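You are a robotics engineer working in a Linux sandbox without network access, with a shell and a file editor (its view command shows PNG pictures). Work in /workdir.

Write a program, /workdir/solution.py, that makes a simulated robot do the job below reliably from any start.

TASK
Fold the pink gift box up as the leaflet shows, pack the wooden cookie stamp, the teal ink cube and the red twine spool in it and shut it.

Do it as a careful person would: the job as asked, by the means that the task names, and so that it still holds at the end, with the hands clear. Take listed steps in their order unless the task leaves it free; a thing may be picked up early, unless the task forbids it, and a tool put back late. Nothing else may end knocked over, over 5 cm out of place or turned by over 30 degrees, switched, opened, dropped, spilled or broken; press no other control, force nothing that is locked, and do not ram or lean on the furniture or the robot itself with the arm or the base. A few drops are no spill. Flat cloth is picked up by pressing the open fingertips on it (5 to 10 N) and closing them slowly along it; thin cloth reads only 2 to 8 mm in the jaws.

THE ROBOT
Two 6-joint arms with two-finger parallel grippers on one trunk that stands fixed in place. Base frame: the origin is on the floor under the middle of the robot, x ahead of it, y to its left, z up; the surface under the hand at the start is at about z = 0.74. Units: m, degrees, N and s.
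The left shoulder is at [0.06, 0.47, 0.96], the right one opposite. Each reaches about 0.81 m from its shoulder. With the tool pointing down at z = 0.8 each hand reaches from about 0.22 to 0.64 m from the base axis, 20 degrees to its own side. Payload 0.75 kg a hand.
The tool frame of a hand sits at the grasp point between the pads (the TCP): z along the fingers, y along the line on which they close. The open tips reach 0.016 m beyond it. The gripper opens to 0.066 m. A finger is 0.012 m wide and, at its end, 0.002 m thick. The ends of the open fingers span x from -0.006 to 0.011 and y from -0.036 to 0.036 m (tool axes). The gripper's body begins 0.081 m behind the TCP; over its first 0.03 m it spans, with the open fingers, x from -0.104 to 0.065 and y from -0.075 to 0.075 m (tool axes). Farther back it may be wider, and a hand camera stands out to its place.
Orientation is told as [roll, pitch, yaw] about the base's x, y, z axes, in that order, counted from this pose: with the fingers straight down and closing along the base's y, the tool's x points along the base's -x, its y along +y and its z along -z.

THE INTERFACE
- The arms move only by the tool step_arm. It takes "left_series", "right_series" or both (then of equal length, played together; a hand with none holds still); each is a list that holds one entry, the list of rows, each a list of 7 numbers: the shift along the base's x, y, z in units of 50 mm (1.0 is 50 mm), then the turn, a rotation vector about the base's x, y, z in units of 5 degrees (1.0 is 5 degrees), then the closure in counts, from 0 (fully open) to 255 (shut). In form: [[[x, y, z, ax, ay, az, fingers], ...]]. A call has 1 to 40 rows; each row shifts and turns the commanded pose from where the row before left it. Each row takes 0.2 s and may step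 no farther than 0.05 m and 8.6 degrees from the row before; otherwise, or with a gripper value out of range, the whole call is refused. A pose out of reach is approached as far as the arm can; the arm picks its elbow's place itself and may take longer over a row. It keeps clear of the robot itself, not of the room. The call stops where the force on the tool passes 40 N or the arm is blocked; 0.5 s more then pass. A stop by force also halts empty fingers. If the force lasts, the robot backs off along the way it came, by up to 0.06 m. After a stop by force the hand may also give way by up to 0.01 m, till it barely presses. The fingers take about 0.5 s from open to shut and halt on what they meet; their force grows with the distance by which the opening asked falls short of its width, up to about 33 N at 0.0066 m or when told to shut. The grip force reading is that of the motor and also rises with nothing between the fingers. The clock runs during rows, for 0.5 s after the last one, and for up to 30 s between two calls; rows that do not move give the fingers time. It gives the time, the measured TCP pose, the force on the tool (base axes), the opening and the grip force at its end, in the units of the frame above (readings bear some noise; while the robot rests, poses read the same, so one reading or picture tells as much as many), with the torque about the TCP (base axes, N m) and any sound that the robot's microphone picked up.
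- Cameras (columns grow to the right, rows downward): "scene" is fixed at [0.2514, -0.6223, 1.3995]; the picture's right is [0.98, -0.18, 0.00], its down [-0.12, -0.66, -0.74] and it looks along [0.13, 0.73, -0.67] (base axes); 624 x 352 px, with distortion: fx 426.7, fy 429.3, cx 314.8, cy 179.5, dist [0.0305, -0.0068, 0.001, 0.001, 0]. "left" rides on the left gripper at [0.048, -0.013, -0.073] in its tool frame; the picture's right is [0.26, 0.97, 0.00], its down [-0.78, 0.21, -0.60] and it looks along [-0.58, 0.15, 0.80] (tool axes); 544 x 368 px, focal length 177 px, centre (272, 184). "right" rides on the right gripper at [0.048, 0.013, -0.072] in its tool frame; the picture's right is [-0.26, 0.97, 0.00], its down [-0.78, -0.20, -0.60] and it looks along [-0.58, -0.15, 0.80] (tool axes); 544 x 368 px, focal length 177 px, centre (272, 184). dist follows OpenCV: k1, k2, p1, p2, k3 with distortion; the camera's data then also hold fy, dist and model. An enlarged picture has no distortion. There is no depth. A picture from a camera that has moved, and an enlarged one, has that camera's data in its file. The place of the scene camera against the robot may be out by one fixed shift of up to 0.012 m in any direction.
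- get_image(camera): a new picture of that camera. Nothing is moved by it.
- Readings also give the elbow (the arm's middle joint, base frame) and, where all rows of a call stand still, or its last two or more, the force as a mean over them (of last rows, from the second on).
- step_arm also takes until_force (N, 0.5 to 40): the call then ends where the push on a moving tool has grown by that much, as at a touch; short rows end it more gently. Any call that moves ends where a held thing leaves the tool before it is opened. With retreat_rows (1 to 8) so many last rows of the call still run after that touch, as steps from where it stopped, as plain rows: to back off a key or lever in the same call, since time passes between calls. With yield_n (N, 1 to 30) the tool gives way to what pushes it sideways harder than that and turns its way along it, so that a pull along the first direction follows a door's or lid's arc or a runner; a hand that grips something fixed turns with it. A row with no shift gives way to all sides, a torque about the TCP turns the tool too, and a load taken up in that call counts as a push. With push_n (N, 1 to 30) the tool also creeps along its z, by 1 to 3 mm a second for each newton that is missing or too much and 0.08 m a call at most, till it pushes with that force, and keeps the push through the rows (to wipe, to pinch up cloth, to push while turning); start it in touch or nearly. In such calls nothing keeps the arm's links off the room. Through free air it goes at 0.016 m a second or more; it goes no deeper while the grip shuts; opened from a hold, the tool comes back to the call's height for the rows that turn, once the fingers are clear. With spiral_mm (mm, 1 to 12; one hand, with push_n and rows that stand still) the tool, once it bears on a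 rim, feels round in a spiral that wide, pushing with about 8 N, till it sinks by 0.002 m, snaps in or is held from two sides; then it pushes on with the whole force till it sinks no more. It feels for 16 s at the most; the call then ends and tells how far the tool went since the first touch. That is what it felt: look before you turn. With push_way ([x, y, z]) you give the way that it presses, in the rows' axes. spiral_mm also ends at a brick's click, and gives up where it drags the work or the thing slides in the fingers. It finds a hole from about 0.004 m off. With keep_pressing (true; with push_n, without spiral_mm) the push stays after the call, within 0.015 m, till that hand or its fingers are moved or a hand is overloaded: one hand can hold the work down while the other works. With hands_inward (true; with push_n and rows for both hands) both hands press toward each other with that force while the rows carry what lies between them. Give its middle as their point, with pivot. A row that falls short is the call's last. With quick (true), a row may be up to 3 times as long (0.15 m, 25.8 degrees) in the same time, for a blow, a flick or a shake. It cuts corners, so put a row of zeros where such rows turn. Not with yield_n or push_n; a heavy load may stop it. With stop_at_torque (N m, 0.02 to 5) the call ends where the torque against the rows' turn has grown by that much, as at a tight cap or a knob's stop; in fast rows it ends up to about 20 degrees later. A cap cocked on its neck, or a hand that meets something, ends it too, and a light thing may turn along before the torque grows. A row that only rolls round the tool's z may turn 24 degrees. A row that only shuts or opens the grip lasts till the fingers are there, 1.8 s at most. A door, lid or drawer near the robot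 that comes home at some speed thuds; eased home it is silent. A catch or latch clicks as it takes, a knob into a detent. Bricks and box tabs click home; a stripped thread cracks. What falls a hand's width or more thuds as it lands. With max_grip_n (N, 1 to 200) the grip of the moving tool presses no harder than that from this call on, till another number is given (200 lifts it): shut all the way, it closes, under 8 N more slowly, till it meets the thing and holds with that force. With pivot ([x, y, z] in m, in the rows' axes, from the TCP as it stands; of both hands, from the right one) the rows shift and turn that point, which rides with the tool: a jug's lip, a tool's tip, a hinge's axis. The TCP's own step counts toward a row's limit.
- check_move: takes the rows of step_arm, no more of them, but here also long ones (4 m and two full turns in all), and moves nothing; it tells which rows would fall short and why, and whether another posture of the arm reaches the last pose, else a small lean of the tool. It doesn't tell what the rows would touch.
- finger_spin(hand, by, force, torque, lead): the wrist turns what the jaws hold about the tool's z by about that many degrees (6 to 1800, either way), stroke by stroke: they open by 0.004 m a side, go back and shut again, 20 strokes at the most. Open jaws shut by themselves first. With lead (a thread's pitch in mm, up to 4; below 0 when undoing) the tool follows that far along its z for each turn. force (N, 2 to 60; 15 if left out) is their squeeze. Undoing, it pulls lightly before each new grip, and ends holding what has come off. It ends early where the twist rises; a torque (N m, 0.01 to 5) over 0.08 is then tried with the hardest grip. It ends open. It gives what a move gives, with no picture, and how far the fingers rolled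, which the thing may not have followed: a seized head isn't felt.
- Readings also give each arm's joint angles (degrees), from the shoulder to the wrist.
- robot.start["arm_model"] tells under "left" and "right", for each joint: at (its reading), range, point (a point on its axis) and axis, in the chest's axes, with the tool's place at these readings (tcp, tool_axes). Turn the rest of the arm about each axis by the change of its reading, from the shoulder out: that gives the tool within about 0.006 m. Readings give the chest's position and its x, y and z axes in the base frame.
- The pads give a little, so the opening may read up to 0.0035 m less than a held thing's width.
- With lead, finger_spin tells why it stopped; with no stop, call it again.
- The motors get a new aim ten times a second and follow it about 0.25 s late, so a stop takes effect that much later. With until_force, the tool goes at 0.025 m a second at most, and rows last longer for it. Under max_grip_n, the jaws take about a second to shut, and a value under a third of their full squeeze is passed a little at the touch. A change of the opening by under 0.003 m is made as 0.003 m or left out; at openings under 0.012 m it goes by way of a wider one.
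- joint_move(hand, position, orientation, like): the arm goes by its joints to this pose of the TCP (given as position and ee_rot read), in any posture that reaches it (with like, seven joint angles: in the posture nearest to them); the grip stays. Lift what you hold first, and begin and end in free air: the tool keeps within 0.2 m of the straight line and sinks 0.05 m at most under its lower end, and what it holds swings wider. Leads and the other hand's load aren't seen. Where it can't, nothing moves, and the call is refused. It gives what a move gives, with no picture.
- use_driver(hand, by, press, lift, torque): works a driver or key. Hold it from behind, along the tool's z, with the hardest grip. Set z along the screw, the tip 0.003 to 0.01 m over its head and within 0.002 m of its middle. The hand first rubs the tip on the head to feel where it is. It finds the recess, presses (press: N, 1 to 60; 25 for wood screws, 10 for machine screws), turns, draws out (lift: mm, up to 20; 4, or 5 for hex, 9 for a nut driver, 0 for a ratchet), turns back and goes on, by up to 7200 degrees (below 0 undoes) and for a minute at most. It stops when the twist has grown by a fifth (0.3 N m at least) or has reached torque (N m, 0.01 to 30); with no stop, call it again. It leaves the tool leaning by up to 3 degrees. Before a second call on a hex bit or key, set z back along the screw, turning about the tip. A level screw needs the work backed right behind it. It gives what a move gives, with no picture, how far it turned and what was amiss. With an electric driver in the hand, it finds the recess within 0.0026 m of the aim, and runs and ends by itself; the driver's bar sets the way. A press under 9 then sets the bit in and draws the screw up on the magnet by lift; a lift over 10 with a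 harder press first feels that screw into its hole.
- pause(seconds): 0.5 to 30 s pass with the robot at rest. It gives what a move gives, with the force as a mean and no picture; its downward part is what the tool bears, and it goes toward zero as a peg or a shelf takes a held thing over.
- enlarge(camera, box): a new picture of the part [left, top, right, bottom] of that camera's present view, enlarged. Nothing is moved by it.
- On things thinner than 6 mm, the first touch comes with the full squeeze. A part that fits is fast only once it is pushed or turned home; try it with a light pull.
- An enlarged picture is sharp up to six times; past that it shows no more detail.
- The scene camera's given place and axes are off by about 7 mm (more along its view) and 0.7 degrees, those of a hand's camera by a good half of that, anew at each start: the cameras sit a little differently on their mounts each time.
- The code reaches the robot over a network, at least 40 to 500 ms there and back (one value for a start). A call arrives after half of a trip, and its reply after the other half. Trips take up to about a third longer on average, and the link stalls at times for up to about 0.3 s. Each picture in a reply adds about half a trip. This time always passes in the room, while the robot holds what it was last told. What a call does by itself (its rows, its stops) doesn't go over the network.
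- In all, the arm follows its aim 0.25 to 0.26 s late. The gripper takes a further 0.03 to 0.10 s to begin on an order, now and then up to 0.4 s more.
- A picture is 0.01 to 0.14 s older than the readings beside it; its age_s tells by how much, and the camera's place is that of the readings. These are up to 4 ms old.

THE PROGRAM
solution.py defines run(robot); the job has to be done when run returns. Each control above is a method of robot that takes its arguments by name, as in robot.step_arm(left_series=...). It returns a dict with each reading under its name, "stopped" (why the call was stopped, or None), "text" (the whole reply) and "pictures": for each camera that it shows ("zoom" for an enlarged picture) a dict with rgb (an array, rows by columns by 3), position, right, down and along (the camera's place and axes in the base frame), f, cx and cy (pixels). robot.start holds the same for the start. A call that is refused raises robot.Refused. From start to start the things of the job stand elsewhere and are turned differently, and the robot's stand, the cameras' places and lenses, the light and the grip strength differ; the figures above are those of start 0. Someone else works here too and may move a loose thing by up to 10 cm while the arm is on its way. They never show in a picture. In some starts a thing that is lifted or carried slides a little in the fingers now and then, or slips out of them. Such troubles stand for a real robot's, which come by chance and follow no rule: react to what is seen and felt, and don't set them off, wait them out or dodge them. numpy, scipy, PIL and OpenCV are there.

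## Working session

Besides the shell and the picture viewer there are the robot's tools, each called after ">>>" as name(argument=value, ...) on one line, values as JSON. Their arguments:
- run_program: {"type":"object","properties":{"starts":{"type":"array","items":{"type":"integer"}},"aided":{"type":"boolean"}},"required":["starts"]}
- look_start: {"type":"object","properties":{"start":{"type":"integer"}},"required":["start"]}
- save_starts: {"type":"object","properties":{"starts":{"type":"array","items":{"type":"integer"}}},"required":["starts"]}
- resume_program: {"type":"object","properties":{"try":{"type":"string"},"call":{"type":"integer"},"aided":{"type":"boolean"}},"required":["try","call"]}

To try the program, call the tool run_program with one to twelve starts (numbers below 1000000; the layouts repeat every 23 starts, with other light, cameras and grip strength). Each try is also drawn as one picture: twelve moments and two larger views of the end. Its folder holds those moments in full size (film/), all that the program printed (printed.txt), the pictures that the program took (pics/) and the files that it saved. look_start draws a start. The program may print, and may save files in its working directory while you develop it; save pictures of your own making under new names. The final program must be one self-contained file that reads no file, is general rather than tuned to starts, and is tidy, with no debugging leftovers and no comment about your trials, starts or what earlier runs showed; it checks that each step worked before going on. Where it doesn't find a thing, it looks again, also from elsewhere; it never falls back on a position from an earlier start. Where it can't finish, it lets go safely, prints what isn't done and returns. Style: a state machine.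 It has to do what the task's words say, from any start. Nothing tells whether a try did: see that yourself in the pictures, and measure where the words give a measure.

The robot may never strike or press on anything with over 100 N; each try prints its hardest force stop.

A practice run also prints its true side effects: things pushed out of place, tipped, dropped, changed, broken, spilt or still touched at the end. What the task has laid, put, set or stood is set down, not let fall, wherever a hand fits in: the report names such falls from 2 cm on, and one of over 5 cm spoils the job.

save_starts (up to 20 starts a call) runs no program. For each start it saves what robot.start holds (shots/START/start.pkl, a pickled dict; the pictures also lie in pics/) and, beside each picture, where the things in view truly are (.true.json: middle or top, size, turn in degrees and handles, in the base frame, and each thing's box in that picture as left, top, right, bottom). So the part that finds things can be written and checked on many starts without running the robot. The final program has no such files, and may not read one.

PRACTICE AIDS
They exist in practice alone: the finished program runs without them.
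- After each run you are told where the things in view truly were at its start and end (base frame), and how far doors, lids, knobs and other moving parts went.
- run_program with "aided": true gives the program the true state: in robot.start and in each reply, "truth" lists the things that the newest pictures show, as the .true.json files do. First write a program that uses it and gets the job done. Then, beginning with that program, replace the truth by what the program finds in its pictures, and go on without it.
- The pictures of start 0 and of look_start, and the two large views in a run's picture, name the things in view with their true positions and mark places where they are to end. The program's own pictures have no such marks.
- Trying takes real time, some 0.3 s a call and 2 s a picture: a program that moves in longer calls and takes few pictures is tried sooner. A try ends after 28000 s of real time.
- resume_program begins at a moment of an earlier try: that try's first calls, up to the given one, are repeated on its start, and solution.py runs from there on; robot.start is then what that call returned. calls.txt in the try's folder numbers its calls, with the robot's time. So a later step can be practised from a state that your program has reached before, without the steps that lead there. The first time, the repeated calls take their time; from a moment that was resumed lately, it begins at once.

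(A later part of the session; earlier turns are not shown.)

```bash
cd /workdir; cat src/f_moves.py | head -330
```

```text
def leaning(heading, lean):
    """Direction from the fingertips to the wrist."""
    return turn(Z, heading) @ turn(Y, lean) @ Z


def hand_at(place, point, wrist, closing, finger=0.0):
    """Tip frame for a point (mm) and directions in a frame; finger is that point's offset on the closing line."""
    axes = tool_axes(-np.asarray(wrist, float), np.asarray(closing, float))
    return place @ frame(np.asarray(point, float) * MM, axes) @ frame([0, -finger, 0])


def raised(pose, height):
    return frame(height * Z) @ pose


def pinching(carton, name, along, hand, lean, gap, x, height=0.0):
    """One fingertip stands on the card at a flap's crease, the other lies outward of it."""
    height += 1.5 + 2 * np.sin(np.radians(max(-lean, 0)))
    return Stance(hand_at(carton.crease(name), (x, along, height), leaning(0, lean), hand * X, -hand * gap / 2), gap)


def backed(pose, distance):
    return pose @ frame([0, 0, -distance])


def pinch_courses(carton, name, length, along, roll):
    x = max(length * np.cos(np.radians(carton.angles[name])) - 63.3, -5)
    for hand in (1, -1):
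        steps = [(2, x, 45), (2, x + 3, 25), (2, x + 1, 5), (2, x, 5), (2, x, 0), (-roll / 2, x, 0), (-roll, x, 0)]
        yield [pinching(carton, name, along, hand, lean, OPEN_GAP, x, height) for lean, x, height in steps]


def pinch_up(body, carton, name, length, along, roll):
    """Lift a flap a little: the outer fingertip pinches its edge, and the hand rolls in about the inner one."""
    arm, crease, load = body.left, carton.crease(name), -24 * Z
    course = body.begin(arm, pinch_courses(carton, name, length, along, roll), carton, list(PANELS))
    hand = np.sign(course[0].pose[:3, 1] @ crease[:3, 0])
    body.go({arm: course[1:3]}, 0.08)
    body.go({arm: course[3:4]}, 0.1)
    body.settle(arm)
    body.go({arm: course[4:5]}, 0.02)
    body.press(arm, load)
    body.squeeze(arm, (length - 9) * MM, 6, max_grip_n=6)
    gap = arm.gap
    x = (apply(inverse(crease), arm.pose[:3, 3])[0] - gap / 2) / MM
    rolling = [pinching(carton, name, along, hand, -lean, gap, x).pose for lean in (0, 2, *np.linspace(4, roll, 6))]
    body.move(arm, rolling, 0.05, push=load)
    body.call("pause", seconds=3)
    body.move(arm, rolling[-2:-5:-1], 0.05, push=load / 3)
    body.squeeze(arm, OPEN_GAP, 3)
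    body.move(arm, [raised(arm.target, 0.003), pinching(carton, name, along, hand, 0, OPEN_GAP, x + 4, 45).pose])


def front_stance(carton, tip, lean, skew, hand, gap, push=np.zeros(3)):
    """A hand over the front wall, with its outer fingertip at a point (mm) and a force in the crease's frame."""
    crease = carton.crease("front")
    pose = hand_at(crease, np.add(tip, (0, -26, 0)), turn(Y, lean) @ turn(X, skew) @ Z, hand * slope(-lean), hand * max(gap, CARD) / 2)
    return Stance(pose, gap, crease[:3, :3] @ push)


FRONT_HANDS = list(product((0, 14, -14, 26, -26), (1, -1)))
FRONT_PANELS = ["front", "base", "left front ear", "right front ear"]


def erect_courses(carton):
    """The fingers get around the creased front wall, grip it and turn it past upright."""
    rest = np.radians(carton.angles["front"])
    for hand in FRONT_HANDS:
        def under(x, z):
            return front_stance(carton, (x, 0, z), 45, *hand, 0.03)

        def gripping(angle, gap=0.0, radius=41):
            return front_stance(carton, turn(Y, -angle) @ [radius, 0, -1.5 - gap / 2 / MM], 90 - angle, *hand, gap)

        yield Course(start=[under(85, 50)], near=[under(68, 6)],
                     grip=[under(61 * (np.cos(rest) - np.sin(rest)) + 9, 6), gripping(45)],
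                     turn=[gripping(angle) for angle in np.linspace(56, 115, 6)],
                     back=[gripping(angle) for angle in np.linspace(102, 66, 4)],
                     leave=[gripping(66, 0.03, radius) for radius in (41, 90)])


def over_courses(carton, top, radius=55):
    """One fingertip gets behind the raised front wall and pushes it in; far over, its flat ears give way."""
    rest = min(carton.angles["front"], 82)
    for hand in FRONT_HANDS:
        def pushing(angle, force=0.0, off=0.0):
            lean = np.interp(angle, (90, 160), (8, 19))
            tip = turn(Y, -angle) @ [radius, 0, -1.5]
            if angle < 90 - lean:
                tip = turn(Y, -angle) @ [62.7, 0, -1.5] - (62.7 - radius) * leaning(0, lean)
            return front_stance(carton, tip + off * X, lean, *hand, 0.03 + off * MM, force * slope(angle + 90))

        first = pushing(rest, off=12)
        yield Course(start=[first._replace(pose=raised(first.pose, 0.04))], near=[first],
                     push=[pushing(angle, (angle - rest) / 12) for angle in np.linspace(rest, min(top, 140), 7)],
                     force=[pushing(angle, (angle - 126) / 3) for angle in np.arange(top, 147, -4)[::-1]],
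                     back=[*(pushing(angle) for angle in (145, 125, 105, 88) if angle < top), pushing(85, off=10)],
                     leave=[first._replace(pose=raised(pushing(85, off=12).pose, 0.04))])


def flap_courses(carton, side):
    """The open fingertips come down on a flat side."""
    s = sign_of(side)
    for heading, lean, x, roll in product((90, 70, 50, 110), (30, 20), (0, 14), (90, 270, 60, 240, 120, 300)):
        pose = carton.base @ frame([x * MM, s * 0.182, CARD], hand_axes(s * heading, lean, roll))
        yield [Stance(raised(pose, height), OPEN_GAP) for height in (0.04, 0.006, 0)]


def hold_down(body, carton, side, force=18):
    arm = body.arms[side]
    course = body.travel(arm, flap_courses(carton, side), carton, side_panels_of(side)[:3])
    body.go({arm: course[1:2]}, 0.1)
    body.go({arm: course[2:]}, 0.02)
    body.press(arm, -force * Z)


def hand_axes(heading, lean, roll):
    """Tool axes for a hand that leans toward a heading; at no roll the fingers close in the plane of the lean."""
    return turn(Z, heading) @ turn(Y, lean) @ turn(Z, roll - 90) @ DOWN


FINGER_EDGES = np.array([(*(finger_size(depth) * turn(Z, angle)[:2, 0]), -depth)
                         for depth in range(0, 60, 2) for angle in range(0, 360, 30)]) * MM


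def against(carton, name, point, axes):
    """The shut hand's tip frame over a point (mm) of a flap, with the fingers just touching its outer face."""
    flap = carton.flap(name)
    pose = frame(apply(flap, np.array([*point, 0]) * MM), carton.base[:3, :3] @ axes)
    beyond, height = carton.beside(name, apply(pose, FINGER_EDGES))
    return frame(-flap[:3, 2] * (height[beyond < 0].max() + CARD / 2)) @ pose


def sign_of(side):
    return 1 if side == "left" else -1


def ear_courses(carton, side, end, top=152):
    """The shut fingertips get behind an ear, low down, swing it in (to the ninth stance) and let it come back."""
    name, s = f"{side} {end} ear", sign_of(side)
    point = (45, -15 * np.sign(carton.crease(name)[2, 1]))
    angles = [*np.linspace(carton.angles[name], top, 7), top - 25, top - 55]
    shares = np.clip(np.array(angles) / top, 0, 1)
    states = [carton.bent({name: angle, end: (1 - k) * carton.angles[end] + k * 92}) for angle, k in zip(angles, shares)]
    choices = {"back": ((62, 75), (110, 128, 146), (32, 40, 48), (24, 36)),
               "front": ((110, 140), (72, 90), (8, 20, 32), (30, 42))}[end]
    for h0, h1, l0, l1, roll, twist in product(*choices, (0, 180), (0, 35, -35)):
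        poses = [against(state, name, point, hand_axes(s * (h0 + k * (h1 - h0)), l0 + k * (l1 - l0), roll + twist))
                 for state, k in zip(states, shares)]
        first, last = (frame(-0.012 * states[k].flap(name)[:3, 2]) @ poses[k] for k in (0, -1))
        yield [Stance(pose, 0) for pose in (backed(first, 0.05), first, *poses, backed(last, 0.05))]


def slope(angle):
    """Direction in a crease's frame, so many degrees up from outward."""
    return turn(Y, -angle) @ X


def on_inner(outer, curl, radius, off=1.5):
    """A point (mm, in the outer wall's crease frame) over the inner wall, for two angles of the rolled side."""
    inner = outer + curl
    return 63.1 * slope(outer) + 6.6 * slope(outer + curl / 2) + radius * slope(inner) + off * slope(inner - 90)


def side_stance(carton, side, tip, lean, gap, finger, hand, twist=0):
    """A hand that leans outward over a side, its lower (-1) or upper (1) fingertip at a point."""
    crease, s = carton.crease(side + " outer"), sign_of(side)
    return Stance(hand_at(crease, tip + [0, 14 * s, 0], turn(X, -8 * s) @ leaning(0, lean),
                          hand * turn(Z, twist) @ slope(-lean), -hand * finger * gap / 2), gap)


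def curl_courses(carton, side, lean=45, overlap=22):
    """The lower finger slips under a side's raised edge (third stance), then curls the side up and inward."""
    def lifting(outer, curl):
        if outer + curl < 90 - lean:
            return on_inner(outer, curl, 61) - overlap * leaning(0, lean)
        return on_inner(outer, curl, 61 - overlap, 2.5)

    shapes = [(12, 6), (22, 13), (32, 21), (45, 31), (60, 42), (76, 53), (90, 66)]
    tips = np.array([(152, 0, 60), (144, 0, 18), *(lifting(*shape) for shape in shapes)])
    for hand in (1, -1):
        yield [side_stance(carton, side, tip, lean, OPEN_GAP, -1, hand) for tip in tips]


def roll_courses(carton, side, radius=42, depth=32):
    """The upper fingertip folds the inner wall over while the lower one keeps the outer wall hard against the ears,
    which would else get in the way. Then the first rises a little as they close, so that the tabs slide over the
    floor to their slots, and a twist about the ridge drives them in."""
    outer, curl = carton.angles[side + " outer"], min(carton.angles[side + " top"] + carton.angles[side + " inner"], 110)
    for first_lean, twist, hand in product((30, 22), (0, 7, -7), (1, -1)):
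        def pushing(outer, curl, off=3):
            return side_stance(carton, side, on_inner(outer, curl, radius, off), first_lean, OPEN_GAP, 1, hand, twist)

        def pinching(tip, lean):
            gap = max((-0.5 - tip[0]) / np.cos(np.radians(lean)), ([-3, 0, 64] - tip) @ slope(-lean))
            return side_stance(carton, side, tip, lean, gap * MM, 1, hand, twist)

        def seating(lean):
            sine, cosine = np.sin(np.radians(-lean)), np.cos(np.radians(lean))
            gap = (9.5 + depth * sine) / cosine
            tip = np.array([-8, 0, 63.1 - depth * cosine - gap * sine])
            return side_stance(carton, side, tip, lean, gap * MM, 1, hand, twist)

        first, folded = pushing(outer, curl, 22), on_inner(90, 145, radius)
        yield Course(
            start=[first._replace(pose=backed(first.pose, 0.05))], near=[first],
            push=[pushing(*shape) for shape in np.linspace((outer, curl), (90, 85), 6)],
            fold=[pinching(on_inner(90, curl, radius), lean) for curl, lean in np.linspace((100, first_lean), (145, -12), 6)],
            close=[pinching(np.array([x, 0, z]), lean) for x, z, lean in np.linspace((*folded[::2], -12), (-10, 33, -4), 5)],
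            seat=[seating(lean) for lean in (-2, -7, -12, -17)])


def wing_courses(carton, place, top=144):
    """The left hand grips the lifted wing, slides the blank to a place by it, and there raises the back wall."""
    def swung(angle, straighten=0, place=place):
        keys = (0, 45, 70, 105, 135)
        lid, wing = np.interp(angle, keys, (0, 0, 0, 0, -3)), np.interp(angle, keys, (45, 30, 19, 6, 0))
        return Carton(place, {"back": angle, "lid": lid, "left wing": -straighten if straighten else wing})

    resting = Carton(place, {"back": 78, "left wing": -3})
    for skew, hand in product((-18, -9, 0), (1, -1)):
        def under(x, z):
            return Stance(hand_at(carton.crease("left wing"), (x, -12, z), leaning(1.1 * skew, 45),
                                  hand * leaning(1.1 * skew, -45), -hand * 0.015), 0.03)

        def holding(state, out=0.0, gap=0.0):
            pose = hand_at(state.flap("left wing"), (36, -12, 0), turn(Z, skew) @ X, hand * Z)
            return Stance(backed(pose, out), gap)

        stops = [holding(swung(0, place=stop)) for stop in np.linspace(carton.place, place, 5)]
        yield Course(
            start=[under(80, 50)], near=[under(64, 3)], grip=[under(44, 2), stops[0]], slide=stops[1:],
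            swing=[holding(swung(angle)) for angle in np.linspace(9, top, 15)],
            back=[holding(swung(*shape)) for shape in ((130, 4), (115, 10), (100, 16), (85, 20))],
            rest=[holding(resting)], leave=[holding(resting, out, 0.04) for out in (0, 0.04)])


WING_PANELS = ["left wing", "lid", "tuck", "back"]


def raise_back_wall(body, carton, place):
    """Tells whether the fingers got hold of the wing."""
    arm = body.left
    course = approach(body, arm, wing_courses(carton, place), carton, WING_PANELS, 4)
    body.go({arm: course.grip}, 0.04, max_grip_n=30)
    body.squeeze(arm, 0, 5)
    if arm.gap < 0.0012:
        body.go({arm: course.grip[:1] + course.near + course.start}, 0.06)
        return False
    body.go({arm: course.slide}, 0.06)
    blank = Carton(place)
    blank.coming = [blank.bent({"back": angle}) for angle in range(70, 151, 10)]
    hold_down(body, blank, "right")
    body.go({arm: course.swing}, 0.06)
    body.call("pause", seconds=5)
    body.go({arm: course.back}, 0.06)
    body.call("pause", seconds=2)
    body.go({arm: course.rest}, 0.06)
    body.squeeze(arm, 0.04, 3)
    body.go({arm: course.leave}, 0.1)
    body.move(body.right, [raised(body.right.target, height) for height in (0.003, 0.06)])
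    return True


def erect_front_wall(body, carton):
    arm = body.left
    course = approach(body, arm, erect_courses(carton), carton, FRONT_PANELS)
    body.go({arm: course.grip}, 0.04, max_grip_n=200)
    body.squeeze(arm, 0, 4)
    body.go({arm: course.turn}, 0.04)
    body.call("pause", seconds=3)
    body.go({arm: course.back}, 0.04)
    body.go({arm: course.leave}, 0.08)


def push_front_wall(body, carton, top):
    """Push the front wall in to an angle, and let it spring back."""
    arm = body.left
    course = approach(body, arm, over_courses(carton, top), carton, FRONT_PANELS)
    body.go({arm: course.push}, 0.04)
    for stance in course.force:
        body.go({arm: [stance]}, 0.02)
        body.call("pause", seconds=2)
        if np.linalg.norm(arm.force) > 28:
            break
    body.call("pause", seconds=5)
    body.go({arm: course.back + course.leave}, 0.06)


def drag_courses(carton, places):
    """The upright fingertips come down on the flat left side (third stance) and take the box through some places."""
    for heading in (0, 180):
        poses = [hand_at(lying(*place), (0, 138, 3), Z, turn(Z, heading) @ X) for place in (carton.place, *places)]
        yield [Stance(pose, OPEN_GAP) for pose in (raised(poses[0], 0.04), raised(poses[0], 0.006), *poses)]


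def drag(body, carton, places, force=22):
    arm = body.left
    course = body.begin(arm, drag_courses(carton, places), carton, side_panels_of("left")[:3], 3)
    body.go({arm: course[1:2]}, 0.1)
    body.settle(arm)
    body.go({arm: course[2:3]}, 0.02)
    body.press(arm, -force * Z)
    stances = []
    for old, new in zip(course[2:], course[3:]):
        way = (new.pose - old.pose)[:3, 3]
        push = -force * Z + 0.45 * force * way / max(np.linalg.norm(way), 0.005)
        stances += [Stance(blend(old.pose, new.pose, share), OPEN_GAP, push) for share in (0.05, 1)]
    body.go({arm: stances}, 0.05)
    body.press(arm, -force * Z)
    body.move(arm, [raised(arm.target, 0.003), raised(arm.target, 0.04)])


def push_ear(body, arm, carton, side, end, top=156):
    course = body.travel(arm, ear_courses(carton, side, end, top), carton, [f"{side} {end} ear"])
    body.go({arm: course[1:2]}, 0.08)
    body.settle(arm)
    body.go({arm: course[2:9]}, 0.04)
    body.call("pause", seconds=4)
    body.go({arm: course[9:]}, 0.04)


def lid_courses(carton, side, height):
    """The fingers reach over a wing, one on each face, as far as the lid."""
    s = sign_of(side)
    for pitch, hand in product((10, 22), (1, -1)):
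        pose = hand_at(carton.flap("lid"), (height, s * 55, 0), turn(Z, -s * pitch) @ Y * s, hand * Z)
        yield [Stance(backed(pose, 0.1), 0.05), Stance(pose, 0.05)]
```

```bash
cd /workdir; cat src/f_moves.py | tail -n +331
```

```text
def carry_courses(carton, places):
    """The fingers come down over the tuck, grip the lid, draw it upright and slide the box through some places."""
    stops = [carton.place]
    for place in places:
        stops += list(np.linspace(stops[-1], place, int(abs(place[2] - stops[-1][2]) / 0.4) + 2)[1:])
    leant = apply(inverse(carton.base) @ carton.flap("lid"), [0.12, 0, 0])[0] / MM
    for lean, hand in product((0, 22, 45, -22), (1, -1)):
        def holding(place, x, z, gap=0.0, out=0.0):
            pose = hand_at(lying(*place), (x, 1.2 * lean, z), leaning(90, lean), hand * X)
            return Stance(backed(pose, out), gap)

        yield Course(start=[holding(stops[0], leant, 153, OPEN_GAP, 0.1)], down=[holding(stops[0], leant, 153, OPEN_GAP)],
                     upright=[holding(stops[0], 68, 153, 0.012)],
                     carry=[*(holding(stop, 70, 156) for stop in stops), holding(stops[-1], 70, 153)],
                     leave=[holding(stops[-1], leant, 153, OPEN_GAP, out) for out in (0, 0.1)])


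def carry(body, carton, places):
    arm = body.left
    course = body.begin(arm, carry_courses(carton, places), carton, ["lid", "tuck", "left wing", "right wing"], 2)
    body.go({arm: course.down}, 0.08)
    body.go({arm: course.upright}, 0.04)
    body.settle(arm)
    body.squeeze(arm, 0, 6, max_grip_n=30)
    body.go({arm: course.carry}, 0.06)
    body.squeeze(arm, 0.012, 3)
    body.go({arm: course.leave}, 0.1)


class Hold:
    """A hand that grips a panel of the box and keeps it down."""

    def __init__(self, body, arm, carton, panel):
        self.body, self.arm, self.carton, self.panel = body, arm, carton, panel
        self.grasp = inverse(carton.panel(panel)) @ arm.target

    def pose(self, carton):
        return carton.panel(self.panel) @ self.grasp

    def take(self, poses, force=0, speed=0.05):
        self.body.move(self.arm, poses, speed, gap=0, push=-force * Z)

    def shift(self, old, new, force):
        """Slide the box over the table from one place to another, and bear down on it again."""
        grasp = inverse(lying(*old)) @ self.arm.target
        self.body.press(self.arm, -1 * Z)
        self.take([lying(*place) @ grasp for place in np.linspace(old, new, 5)[1:]], 1)
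        self.body.press(self.arm, -force * Z)

    def let_go(self, way):
        self.body.press(self.arm, 0 * Z)
        self.body.squeeze(self.arm, 0.04, 3)
        self.body.move(self.arm, [backed(self.arm.target, way)])


def grip_lid(body, carton, side, force, height=48):
    """The right hand grips the lid from one side and bears down along it."""
    arm = body.right
    course = body.begin(arm, lid_courses(carton, side, height), carton, ["lid", side + " wing"])
    body.go({arm: course[1:]}, 0.06)
    body.settle(arm)
    body.squeeze(arm, 0, 7, max_grip_n=30)
    body.press(arm, -force * carton.flap("back")[:3, 0])
    return Hold(body, arm, carton, "lid")


def pull_upright(hold, carton, aim):
    """Draw the upright lid to where the back wall has an angle, while the load keeps the base from sliding."""
    hold.take([hold.pose(carton.bent({"back": aim, "lid": 90 - aim}))], 12, 0.015)


def side_panels_of(side):
    return [f"{side} {name}" for name in ("outer", "top", "inner", "front ear", "back ear")]


def curl_side(body, hold, carton, side):
    """The holding hand tips the box so that a side's edge rises; the left hand gets under it and curls it up."""
    arm, s = body.left, sign_of(side)
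    course = body.travel(arm, curl_courses(carton, side), carton, side_panels_of(side))
    level, pivot = hold.arm.target, carton.base @ frame([0, -s * 0.0933, 0])
    hold.take([pivot @ frame(axes=turn(X, s * 10)) @ inverse(pivot) @ level], 0, 0.03)
    body.go({arm: course[1:2]}, 0.06)
    body.settle(arm)
    body.go({arm: course[2:3]}, 0.04)
    hold.take([level], 12, 0.03)
    body.go({arm: course[3:]}, 0.04)
    body.call("pause", seconds=4)
    body.go({arm: course[5:-1][::-1]}, 0.05)
    body.move(arm, [frame(carton.base[:3, 1] * s * 0.04 + 0.03 * Z) @ arm.target])


def roll_side(body, carton, side):
    """Fold a side's inner wall over the ears and pinch it home; tells whether its tabs clicked."""
    arm, clicks = body.left, body.clicks
    course = body.travel(arm, roll_courses(carton, side), carton, side_panels_of(side))
    body.go({arm: course.near}, 0.06)
    body.settle(arm)
    body.go({arm: course.push + course.fold}, 0.04, max_grip_n=200)
    body.call("pause", seconds=3)
    for force in (8, 12, 16, 16, 20, 20):
        body.go({arm: course.close}, 0.015)
        body.go({arm: [course.seat[0]._replace(gap=0)]}, 0.02)
        body.press(arm, -force * Z)
        body.go({arm: [stance._replace(gap=0, push=-force * Z) for stance in course.seat[1:]]}, 0.02)
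        body.call("pause", seconds=2)
        body.press(arm, -3 * Z)
        body.squeeze(arm, 0.034, 3)
        if body.clicks >= clicks + 2:
            break
    body.move(arm, [course.seat[0].pose, backed(course.seat[0].pose, 0.08)], 0.08)
    return body.clicks > clicks


def rounding(angle, radius, off=0.0):
    """Where (mm, in a crease's frame) a fingertip pushes a flap of the lid, which gives way a little."""
    return turn(Y, -angle) @ [radius, 0, -2.5 - off] + [0, 0, 4 * np.sin(np.radians(max(angle, 0)))]


def round_courses(carton, name, skews, closing, radius=42):
    """One fingertip gets behind a flap of the lid and takes it round, while the other stays behind the lid."""
    crease, rest = carton.crease(name), carton.angles[name]
    for skew, hand in product(skews, (1, -1)):
        def leading(angle, off=0.0, behind=7):
            tip = rounding(angle, radius, off)
            gap = max(tip[2] + behind, 0) * MM
            return Stance(hand_at(crease, tip, turn(Z, skew) @ X, hand * Z, hand * gap / 2), gap)

        first, last = leading(rest, 16), leading(0.45 * closing[-1], 0, 14)
        yield Course(
            start=[first._replace(pose=backed(first.pose, 0.05))], near=[first],
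            push=[leading(angle) for angle in np.linspace(rest, 90, 7)],
            close=[leading(angle, 0, 2) for angle in closing],
            release=[*(leading(angle, 0, 3) for angle in closing[-2::-1]), leading(90, 0, 8), last],
            leave=[last._replace(pose=backed(last.pose, 0.06))])


def approach(body, arm, courses, carton, touched, still=None):
    """Bring a hand exactly to the near stance of the best of some courses, and give that course."""
    course = body.begin(arm, courses, carton, touched, still)
    body.go({arm: course.near}, 0.08)
    body.settle(arm)
    return course


def bend_tuck(body, carton):
    """Crease the tuck no further than leaves it spring to press on the front wall."""
    arm = body.left
    course = approach(body, arm, round_courses(carton, "tuck", (0, 25, -25), (105, 120)), carton, ["tuck", "lid"], 10)
    body.follow(arm, [course.push[k] for k in (1, 1, 2, 2, 2, 3, 3, 4, 5, 6)] + course.close, 0.04, max_grip_n=200)
    body.call("pause", seconds=4)
    body.go({arm: course.release + course.leave}, 0.06)


def flatten_wing(body, arm, carton, side):
    """Pinch a wing flat on the lid and keep hold of both; gives the course for letting go."""
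    name, skews = side + " wing", -sign_of(side) * np.array([0, 15, 30, 45])
    courses = round_courses(carton, name, skews, (105, 120, 135, 150, 165, 178))
    course = approach(body, arm, courses, carton, [name, "lid"], 10)
    body.go({arm: course.push + course.close}, 0.04, max_grip_n=200)
    body.squeeze(arm, 0, 4)
    return course


def shut_courses(carton, radius=38):
    """One fingertip takes the tuck round till the wings stop it. The fingers grip the corner between lid and tuck
    and swing it down till the tuck is in; then the one on the lid presses it home."""
    rest = carton.angles["lid"]
    for steep, sideways, hand in product((38, 46), (0, 20, -20), (1, -1)):
        def leaned(place, tip, steep, offset):
            wrist = turn(slope(90 - steep), sideways) @ slope(-steep)
            return hand_at(place, tip, wrist, hand * slope(90 - steep), hand * offset)

        def leading(angle, off=0.0):
            tip = rounding(angle, radius, off)
            gap = np.clip((tip[2] + 9) * MM / np.cos(np.radians(steep)), 0, OPEN_GAP)
            return Stance(leaned(carton.crease("tuck"), tip, steep, gap / 2), gap)

        corner = turn(Y, -115) @ [radius, 0, -1.5]
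        width = (corner[2] + 1.5) / np.cos(np.radians(steep))
        spot = [115, 0, 0] + corner - width * slope(90 - steep)

        def cornering(lid, steep=steep, gap=0.0, force=0.0):
            back = np.interp(lid, (rest, 70), (carton.angles["back"], 90))
            pose = leaned(carton.bent({"back": back, "lid": lid}).flap("lid"), spot, steep, -(gap or width * MM) / 2)
            return Stance(pose, gap, -force * Z)

        first, last = leading(carton.angles["tuck"], 14), cornering(90, 90, OPEN_GAP)
        yield Course(
            start=[first._replace(pose=backed(first.pose, 0.05))], near=[first],
            push=[*(leading(angle) for angle in np.linspace(carton.angles["tuck"], 100, 4)),
                  cornering(rest, gap=width * MM + 0.003)],
            swing=[cornering(lid, force=4) for lid in np.linspace(rest, 70, 7)],
            press=[cornering(71, steep + 18, width * MM + 0.008), cornering(74, steep + 34, OPEN_GAP),
                   cornering(80, 87, OPEN_GAP), last],
            leave=[last._replace(pose=raised(last.pose, 0.06))])


def grip_corner(body, carton):
    """The left hand takes the corner between lid and tuck; gives the course for shutting."""
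    arm = body.left
    course = approach(body, arm, shut_courses(carton), carton, ["lid", "tuck"], 6)
    body.follow(arm, course.push[1:], 0.04, 1.5)
    body.squeeze(arm, 0, 6, max_grip_n=10)
    return course


def swing_lid_shut(body, course):
    arm = body.left
    for stance in course.swing[::2] + course.press:
        body.go({arm: [stance]}, 0.04)
    body.press(arm, -10 * Z)
    body.call("pause", seconds=6)
    body.go({arm: course.leave}, 0.05)


def transfer_course(item, grasp, places, height):
    """The stances that take an item, in a grasp, through some frames of its top; it is carried at a height."""
    def holding(place, gap=0.0, out=0.0):
        return Stance(backed(place @ grasp, out), gap)

    source, goal, loose = places[0], places[-1], (item.width + 9) * MM
    way = [raised(place, TABLE + ITEM_HEIGHT + height - place[2, 3]) for place in places]
    way[1:] = [blend(old, new, share) for old, new in zip(way, way[1:]) for share in (1 / 3, 2 / 3, 1)]
    return Course(start=[holding(source, OPEN_GAP, 0.07)], near=[holding(source, OPEN_GAP, 0.02)],
                  grip=[holding(source, OPEN_GAP)], carry=[holding(place) for place in way],
                  lower=[holding(raised(goal, 0.012))], place=[holding(raised(goal, -0.001))],
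                  leave=[holding(goal, loose), holding(raised(goal, height + 0.01), loose)])


def grasp_at(heading, lean, hand):
    """Tip frame, in that of an item's top, with the fingers level on two sides of it."""
    return frame([0, 0, -0.011], hand_axes(heading, lean, 90 * hand))


def headings(item):
    return range(0, 360, 90 if item.width == item.size else 30)


def fetch_courses(item, source, relays):
    """The right hand brings an item to one of some relays: spots on the table, each with a turn of the item."""
    for relay, heading, lean, hand in product(relays, headings(item), (0, 15, 28, 40), (1, -1)):
        yield transfer_course(item, grasp_at(heading, lean, hand), [source, relayed(source, *relay)], 0.036)


def relayed(source, spot, spin):
    return frame([*spot, TABLE + ITEM_HEIGHT], turn(Z, spin) @ source[:3, :3])


def stow_courses(item, source, carton):
    """The left hand sets an item on its spot in the box, leaning toward the front and clear of the lid."""
    side = np.sign(apply(inverse(carton.base), source[:3, 3])[1])
    for heading, hand, wide in product(headings(item), (1, -1), (100, 150)):
        def at(x, y):
            return carton.base @ frame([x * MM, y * MM, CARD + ITEM_HEIGHT], turn(Z, 180 - heading))

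        places = [source, at(item.spot[0] - 50, side * wide), at(item.spot[0] - 15, item.spot[1]), at(*item.spot)]
        yield transfer_course(item, grasp_at(heading, item.lean, hand), places, 0.078)


def transfer(body, arm, item, course):
    """Tells whether the item was in the fingers up to its goal."""
    def holds():
        return abs(arm.gap / MM - item.width) < 7

    body.go({arm: course.near}, 0.08)
    body.settle(arm)
    body.go({arm: course.grip}, 0.04)
    body.squeeze(arm, 0, 6, max_grip_n=25)
    kept = holds() and not body.go({arm: course.carry + course.lower}, 0.09, expect="left the tool") and holds()
    if not kept:
        body.squeeze(arm, (item.width + 12) * MM, 3)
        body.move(arm, [raised(arm.target, TABLE + 0.1 - arm.target[2, 3])])
        return False
    body.settle(arm)
    body.go({arm: course.place}, 0.03)
    body.squeeze(arm, course.leave[0].gap, 4)
    body.go({arm: course.leave}, 0.08)
    return True
```

```bash
cd /workdir; cat src/e_motion.py; cat src/d_witems.py
```

```text
class Trouble(Exception):
    """A step did not work."""


class Moved(Trouble):
    """A thing is not where it was seen."""


class Stance(NamedTuple):
    """Where a hand's fingertips are to be, its opening, and the force that it puts on the work."""
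    pose: np.ndarray
    gap: float
    push: np.ndarray = np.zeros(3)


class Course(list):
    """Stances in their order, with the stages that they make up as attributes."""

    def __init__(self, **stages):
        super().__init__(stance for stage in stages.values() for stance in stage)
        vars(self).update(stages)


def closure(gap):
    return 255 * (1 - np.clip(gap / OPEN_GAP, 0, 1))


def finger_size(depth):
    """Half the width, and the thickness, of a finger so many millimetres from its end."""
    return 6 + 24 * min(depth / 52, 1), 2 + 25 * min(depth / 52, 1)


def hand_balls():
    """Balls that fill a shut hand: centre in the tip frame, radius, and the way in which they open."""
    balls = []
    for depth, s, k in product((10, 20, 32, 46, 64, 84), (1, -1), (-1, 0, 1)):
        width, thickness = finger_size(depth)
        balls.append((k * (width - thickness / 2), s * thickness / 2, -depth, thickness / 2, s))
    balls += [(x, y, -114, 18, 0) for x, y in product((-15, 11), (-59, -30, 0, 30, 59))]
    balls += [(x, y, z, 16, 0) for x, y, z in product((-91, -65), (-10, 10), (-112, -135))]
    balls += [(47, y, -108, 17, 0) for y in (-14, 14)] + [(0, 0, z, 36, 0) for z in (-150, -185, -216)]
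    return np.array(balls) * [MM, MM, MM, MM, 0.5]


HAND_BALLS = hand_balls()
ARM_RADII = np.r_[HAND_BALLS[:, 3], [0.033] * 5]


def arm_balls(arm, q, gap):
    pose, joints, _ = arm.chain.links(q)
    forearm = joints[4] + np.linspace(0.15, 0.9, 5)[:, None] * (joints[2] - joints[4])
    return np.vstack([apply(pose, HAND_BALLS[:, :3] + gap * HAND_BALLS[:, 4:] * Y), forearm])


def room_left(centres, carton, touched=()):
    """Distance of points from the box's panels, but for those to be touched."""
    room = np.ones(centres.shape[:-1])
    for shape, name in product([carton, *carton.coming] if carton else (), PANELS):
        if name not in touched:
            beyond, height = shape.beside(name, centres)
            room = np.minimum(room, np.hypot(np.maximum(beyond, 0), height) - CARD / 2)
    return room


class Body:
    """Both arms and the cameras."""

    def __init__(self, robot):
        self.robot = robot
        self.arms = {side: Arm(robot.start, side) for side in SIDES}
        self.left, self.right = self.arms["left"], self.arms["right"]
        self.clicks = 0
        self.blocks = []                       # frames and half sizes of the things to keep clear of
        self.wary = True                       # the box lies loose, so somebody may have moved it

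    def call(self, name, **arguments):
        reply = getattr(self.robot, name)(**arguments)
        self.clicks += str(reply.get("heard")).count("click")
        if "left_position" in reply:
            for arm in self.arms.values():
                arm.read(reply)
        return reply

    def look(self, camera):
        self.call("pause", seconds=0.5)
        return View(self.call("get_image", camera=camera)["pictures"][camera], self.arms.get(camera))

    def trace(self, courses, speed):
        """Joint angles, closure and force for each row and arm, on straight lines through the stances."""
        paths = {arm: [] for arm in courses}
        last = {arm: Stance(arm.target, OPEN_GAP * (1 - arm.grip / 255), arm.push) for arm in courses}
        for stances in zip(*courses.values()):
            count = 1
            for arm, new in zip(courses, stances):
                distance, angle = apart(last[arm].pose, new.pose)
                count = max(count, distance / (0.2 * speed), angle / 6.5, abs(new.gap - last[arm].gap) / 0.022)
            count = int(np.ceil(count - 1e-6))
            for arm, new in zip(courses, stances):
                old, q = last[arm], paths[arm][-1][0] if paths[arm] else arm.aim
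                for share in np.arange(1, count + 1) / count:
                    q, miss = arm.chain.solve(blend(old.pose, new.pose, share), q)
                    if miss > 0.002:
                        raise Trouble(f"the {arm.side} hand does not reach {np.round(new.pose[:3, 3], 3)}")
                    gap, push = old.gap + share * (new.gap - old.gap), old.push + share * (new.push - old.push)
                    paths[arm].append((q, closure(gap), push))
                last[arm] = new
        return paths

    def play(self, paths, expect=None, **options):
        """Run joint paths, given by arm. An expected stop ends them and is told by True; a flap that leaves the
        fingers is passed over, and any other stop is trouble."""
        first, length = 0, max(len(path) for path in paths.values())
        while first < length:
            rows = range(first, min(first + 40, length))
            idle = {arm: (arm.aim, arm.push) for arm in self.arms.values() if arm not in paths}
            series = {arm.side + "_series": [[arm.row(*path[min(k, len(path) - 1)]) for k in rows]]
                      for arm, path in paths.items()}
            reply = self.call("step_arm", **series, **options)
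            stopped, first = reply["stopped"], rows.stop
            if "out of reach" in reply["text"] and not stopped:
                for arm in paths:
                    arm.restart(1.0)
                raise Trouble("a hand fell short of its way")
            if stopped:
                for arm in paths:
                    arm.restart(0.45)
                for arm, (aim, push) in idle.items():
                    arm.restart(1.0)
                    self.play({arm: [(aim, arm.grip, share * push) for share in (0.5, 1)]})
                if expect and expect in stopped:
                    return True
                if "left the tool" not in stopped:
                    raise Trouble("a hand was stopped on its way")
                first = rows.start + max(int(re.search(r"row (\d+)|$", stopped)[1] or 0) - 1, 1)
        return False

    def swing(self, arm, aim):
        """Go by the joints, which alone gets the wrist safely through its straight posture."""
        arm.row(aim, arm.grip, np.zeros(3))
        arm.astray = False
        goal = arm.command @ frame(-TIP)
        angles = Rotation.from_matrix(goal[:3, :3] @ DOWN).as_euler("xyz", degrees=True)
        self.call("joint_move", hand=arm.side, position=goal[:3, 3].tolist(), orientation=angles.tolist(),
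                  like=np.insert(np.degrees(aim - arm.offset), 2, 0).tolist())

    def go(self, courses, speed, **options):
        return self.play(self.trace(courses, speed), **options)

    def move(self, arm, poses, speed=0.1, gap=None, push=(0, 0, 0), **options):
        gap = OPEN_GAP * (1 - arm.grip / 255) if gap is None else gap
        return self.go({arm: [Stance(pose, gap, np.array(push, float)) for pose in poses]}, speed, **options)

    def follow(self, arm, stances, speed, lever=1.2, **options):
        """Go through stances at work that gives way together with the hand that holds it; gives how far it has."""
        holder = self.other(arm)
        origin, shift = holder.pose[:3, 3], np.eye(4)
        for stance in stances:
            self.go({arm: [stance._replace(pose=shift @ stance.pose)]}, speed, **options)
            shift = frame(lever * (holder.pose[:3, 3] - origin) * [1, 1, 0])
        return shift

    def other(self, arm):
        return self.left if arm is self.right else self.right

    def clearances(self, arm, path, gaps, carton, touched=()):
        """For each set of joint angles, the room around the arm; the fingertips may come down to the table."""
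        other = self.other(arm)
        centres = np.array([arm_balls(arm, q, gap) for q, gap in zip(path, gaps)])
        between = cdist(centres.reshape(-1, 3), arm_balls(other, other.aim, other.gap)) - ARM_RADII
        between = between.min(1).reshape(len(path), -1) - 0.012
        over_table = np.where(ARM_RADII > 0.01, centres[..., 2] - TABLE, 1)
        as_read = np.array([arm_balls(arm, q - arm.offset, OPEN_GAP) for q in path])
        stand = np.maximum(as_read[..., 0] - STAND[0], as_read[..., 2] - STAND[1]) - GUARD
        blocks = [(np.abs(apply(inverse(place), centres)) - half).max(-1) for place, half in self.blocks]
        rooms = [room_left(centres, carton, touched), between, over_table, stand, *blocks]
        return (np.minimum.reduce(rooms) - ARM_RADII).min(1)

    def choose(self, arm, courses, carton, touched=(), still=None):
        """Of some courses, the one that leaves the arm most at ease, and its first joint angles.
        The box lies still for so many stances."""
        rated = sorted(((*arm.chain.postures([s.pose for s in course]), course) for course in courses),
                       key=lambda entry: entry[0])
        best = (np.inf, None, None)
        for cost, path, course in rated:
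            if cost >= best[0]:
                break
            room = self.clearances(arm, path, [s.gap for s in course], carton, touched)[:still].min()
            best = min(best, (cost + discomfort([room / 0.01]), path[0], course), key=lambda entry: entry[0])
        self.cost = best[0]
        return best[2], arm.chain.solve(best[2][0].pose, best[1])[0]

    def route(self, arm, goal, gap, carton):
        """Joint angles, one set a row, of a way through free air to the goal's joint angles."""
        def lifted(q, height):
            here = arm.chain.forward(q)
            return arm.chain.solve(frame(height * Z) @ here @ frame([0, 0, -height / 3]), q)[0]

        def rows(corners):
            path = [corners[0]]
            for a, b in zip(corners, corners[1:]):
                frames = [arm.chain.forward(a + s * (b - a)) for s in np.linspace(0, 1, 7)]
                distance, angle = 6 * np.max([apart(*pair) for pair in zip(frames, frames[1:])], 0)
                count = int(np.ceil(max(distance / 0.035, angle / 7, np.degrees(np.abs(b - a).max()) / 10)))
                path += [a + (b - a) * (k + 1) / count for k in range(count)]
            return path

        rest = arm.chain.postures([arm.rest_pose])[1][0]
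        heights = sorted(product((0, 0.06, 0.14), repeat=2), key=sum)
        best = (-1, None)
        for via, (first, last) in product(([], [rest]), heights):
            path = rows([arm.aim, lifted(arm.aim, first), *via, lifted(goal, last), goal]) + [goal]
            room = self.clearances(arm, path, [gap] * len(path), carton)
            above = [apply(arm.chain.forward(q), [0, 0, 0])[2] - TABLE for q in path]
            room = np.minimum(room, above)
            best = max(best, (room.min() - min(0.015, room[0], room[-1]), path), key=lambda pair: pair[0])
            if best[0] > -0.002:
                break
        return best[1][1:]

    def travel(self, arm, courses, carton, touched=(), still=None):
        """Go through free air to the beginning of the best of some courses, and give that course."""
        course, goal = self.choose(arm, courses, carton, touched, still)
        if apart(arm.chain.forward(goal), course[0].pose)[0] > 0.002:
            raise Trouble(f"the {arm.side} hand does not reach {np.round(course[0].pose[:3, 3], 3)}")
        path = self.route(arm, goal, max(course[0].gap, arm.gap), carton)
        straight = [k for k, q in enumerate(path) if abs(q[4]) < np.radians(14)]
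        rows = [(q, closure(course[0].gap), np.zeros(3)) for q in path]
        if arm.astray and not straight:
            straight = [len(path) - 1]
        if straight:
            beyond = min(straight[-1] + 1, len(path) - 1)
            self.play({arm: rows[:straight[0]]})
            self.swing(arm, path[beyond])
            rows = rows[beyond:]
        self.play({arm: rows})
        return course

    def begin(self, arm, courses, carton, touched, still=None):
        """Travel to the best of some courses, and see that the box is still where it was."""
        course = self.travel(arm, courses, carton, touched, still)
        if self.wary:
            views = [self.look(arm.side)]
            share, count = agreement(views, refine(views, carton, carton.shown, (6, 4)), carton.shown, 3)
            if count > 20 and share < 0.45:
                raise Moved("the box is not where it was")
        return course

    def lookouts(self, arm, carton, foci, leans, distances):
        """Tip frames in easy reach, with their joint angles, in which a hand points at one of some foci."""
        for focus, heading, lean, roll, distance in product(foci, range(0, 360, 45), leans, range(0, 360, 90), distances):
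            pose = backed(frame(focus, hand_axes(heading, lean, roll)), distance)
            cost, path = arm.chain.postures([pose])
            if cost < 0.15 and path[0, 4] > 0 and self.clearances(arm, path, [OPEN_GAP], carton)[0] > 0.03:
                yield pose, path[0]

    def look_from(self, arm, pose, carton):
        self.travel(arm, [[Stance(pose, OPEN_GAP)]], carton)
        return self.look(arm.side)

    def park(self, arm, carton):
        self.travel(arm, [[Stance(arm.rest_pose, OPEN_GAP)]], carton)

    def press(self, arm, force, rows=3):
        """Bear on whatever the fingertips touch with this force."""
        shares = np.arange(1, rows + 1) / rows
        return self.play({arm: [(arm.aim, arm.grip, arm.push + s * (force - arm.push)) for s in shares]})

    def squeeze(self, arm, gap, rows=4, **options):
        """Open or shut the fingers where the hand is."""
        return self.play({arm: [(arm.aim, closure(gap), arm.push)] * rows}, **options)

    def settle(self, arm, within=0.0008, tries=3):
        """In free air, close in on the last target."""
        for _ in range(tries):
            if not within < apart(arm.pose, arm.target)[0] < 0.02:
                break
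            lack = arm.aim - arm.offset - arm.q
            arm.learn_sag(0.7)
            arm.sense = np.where(np.abs(lack) > np.radians(0.12), np.sign(lack), arm.sense)
            self.play({arm: [(arm.aim, arm.grip, arm.push)] * 2})




class Item(NamedTuple):
    """A thing to pack: its width and that of its top's colour (mm), that hue, and its spot and the hand's lean in the box."""
    name: str
    width: int
    size: int
    hue: tuple
    spot: tuple
    lean: float


ITEMS = (Item("teal ink cube", 34, 34, (0.19, 0.40), (27, 29), 22),
         Item("red twine spool", 38, 28, (0.67, 0.175), (27, -28), 22),
         Item("wooden cookie stamp", 40, 40, (0.385, 0.345), (-20, 0), 4))
ITEM_HEIGHT = 0.019


def top_view(view, place, span):
    """The view's colours in the level plane of a frame, one pixel a millimetre, and where they are known."""
    steps = np.arange(-span, span + 1) * MM
    points = apply(place, np.stack([*np.meshgrid(steps, steps), 0 * np.add.outer(steps, steps)], -1))
    pixels = view.project(points).astype(np.float32)
    known = cv2.remap(1 - view.blind, pixels, None, cv2.INTER_NEAREST) * (dots(points - view.pose[:3, 3], view.pose[:3, 2]) > 0.02)
    return cv2.remap(view.colour, pixels, None, cv2.INTER_LINEAR) + 0.02, known.astype(np.float32)


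def shifted(image, right, down):
    return np.roll(image, (-int(round(down)), -int(round(right))), (0, 1))


def likeness(item, colour, known):
    """For each pixel of a top view, how well the item's top fits there with its sides along the rows and columns."""
    shares, half = colour[..., :2] / colour.sum(-1, keepdims=True), item.size // 2
    if "wooden" not in item.name:
        away = np.linalg.norm(shares - item.hue, axis=-1) / np.linalg.norm(np.subtract(item.hue, 1 / 3))
        tint = (np.clip(2 - 2.5 * away, 0, 1) * np.clip(colour.max(-1) / 0.45, 0, 1) ** 2 * known).astype(np.float32)
        inner, outer = (cv2.boxFilter(tint, -1, (side, side), normalize=False) for side in (item.size + 1, item.size + 9))
        return (inner - 1.5 * (outer - inner)) / (0.8 * item.size ** 2)
    wood = cv2.blur((np.linalg.norm(shares - item.hue, axis=-1) < 0.042) * known, (item.size - 6,) * 2)
    shade = np.log(colour) * known[..., None]
    trusted = cv2.erode(known, np.ones((7, 7)))
    sides = 1.0
    for right, down in ((1, 0), (0, 1)):
        step = (shifted(shade, 2 * right, 2 * down) - shifted(shade, -2 * right, -2 * down)) * trusted[..., None]
        step = cv2.blur(step, (1 + (item.size - 6) * down, 1 + (item.size - 6) * right))
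        step = 1.3 - 0.195 / (np.linalg.norm(step, axis=-1) + 0.15)
        sides = sides * shifted(step, half * right, half * down) * shifted(step, -half * right, -half * down)
    light, sectors = shade.mean(-1), []
    for angle in np.radians(np.arange(0, 360, 22.5)):
        inside, ring, outside = (shifted(light, r * np.cos(angle), r * np.sin(angle)) for r in (12.5, 15.5, 18.5))
        sectors.append(np.clip((np.minimum(inside, outside) - ring) / 0.04, -0.5, 1))
    return wood ** 2 * (0.6 * np.sqrt(sides) + 0.6 * np.maximum(np.mean(sectors, 0), 0))


def spot_item(view, item, centre, span):
    """How well, and at which place, an item is best seen within a span (mm) about a point at the height of its top."""
    def best(centre, span, yaws):
        options = []
        for yaw in yaws:
            place, border = frame(centre, turn(Z, yaw)), item.size // 2 + 6
            fit = likeness(item, *top_view(view, place, span + border))[border:-border, border:-border]
            row, column = np.unravel_index(cv2.GaussianBlur(fit, (0, 0), 1).argmax(), fit.shape)
            options.append((fit[row, column], place @ frame([(column - span) * MM, (row - span) * MM, 0])))
        return max(options, key=lambda option: option[0])

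    place = best(centre, span, range(0, 90, 15))[1]
    return best(place[:3, 3], 6, range(0, 90, 3))


def bare_table(view, spot):
    """Whether the view shows nothing but the table top around a spot."""
    colour, known = top_view(view, lying(*spot, 0), 42)
    tint = np.abs(colour[..., 0] - colour[..., 2]) / colour.sum(-1)
    return ((tint < 0.085) * known).mean() > 0.97
```

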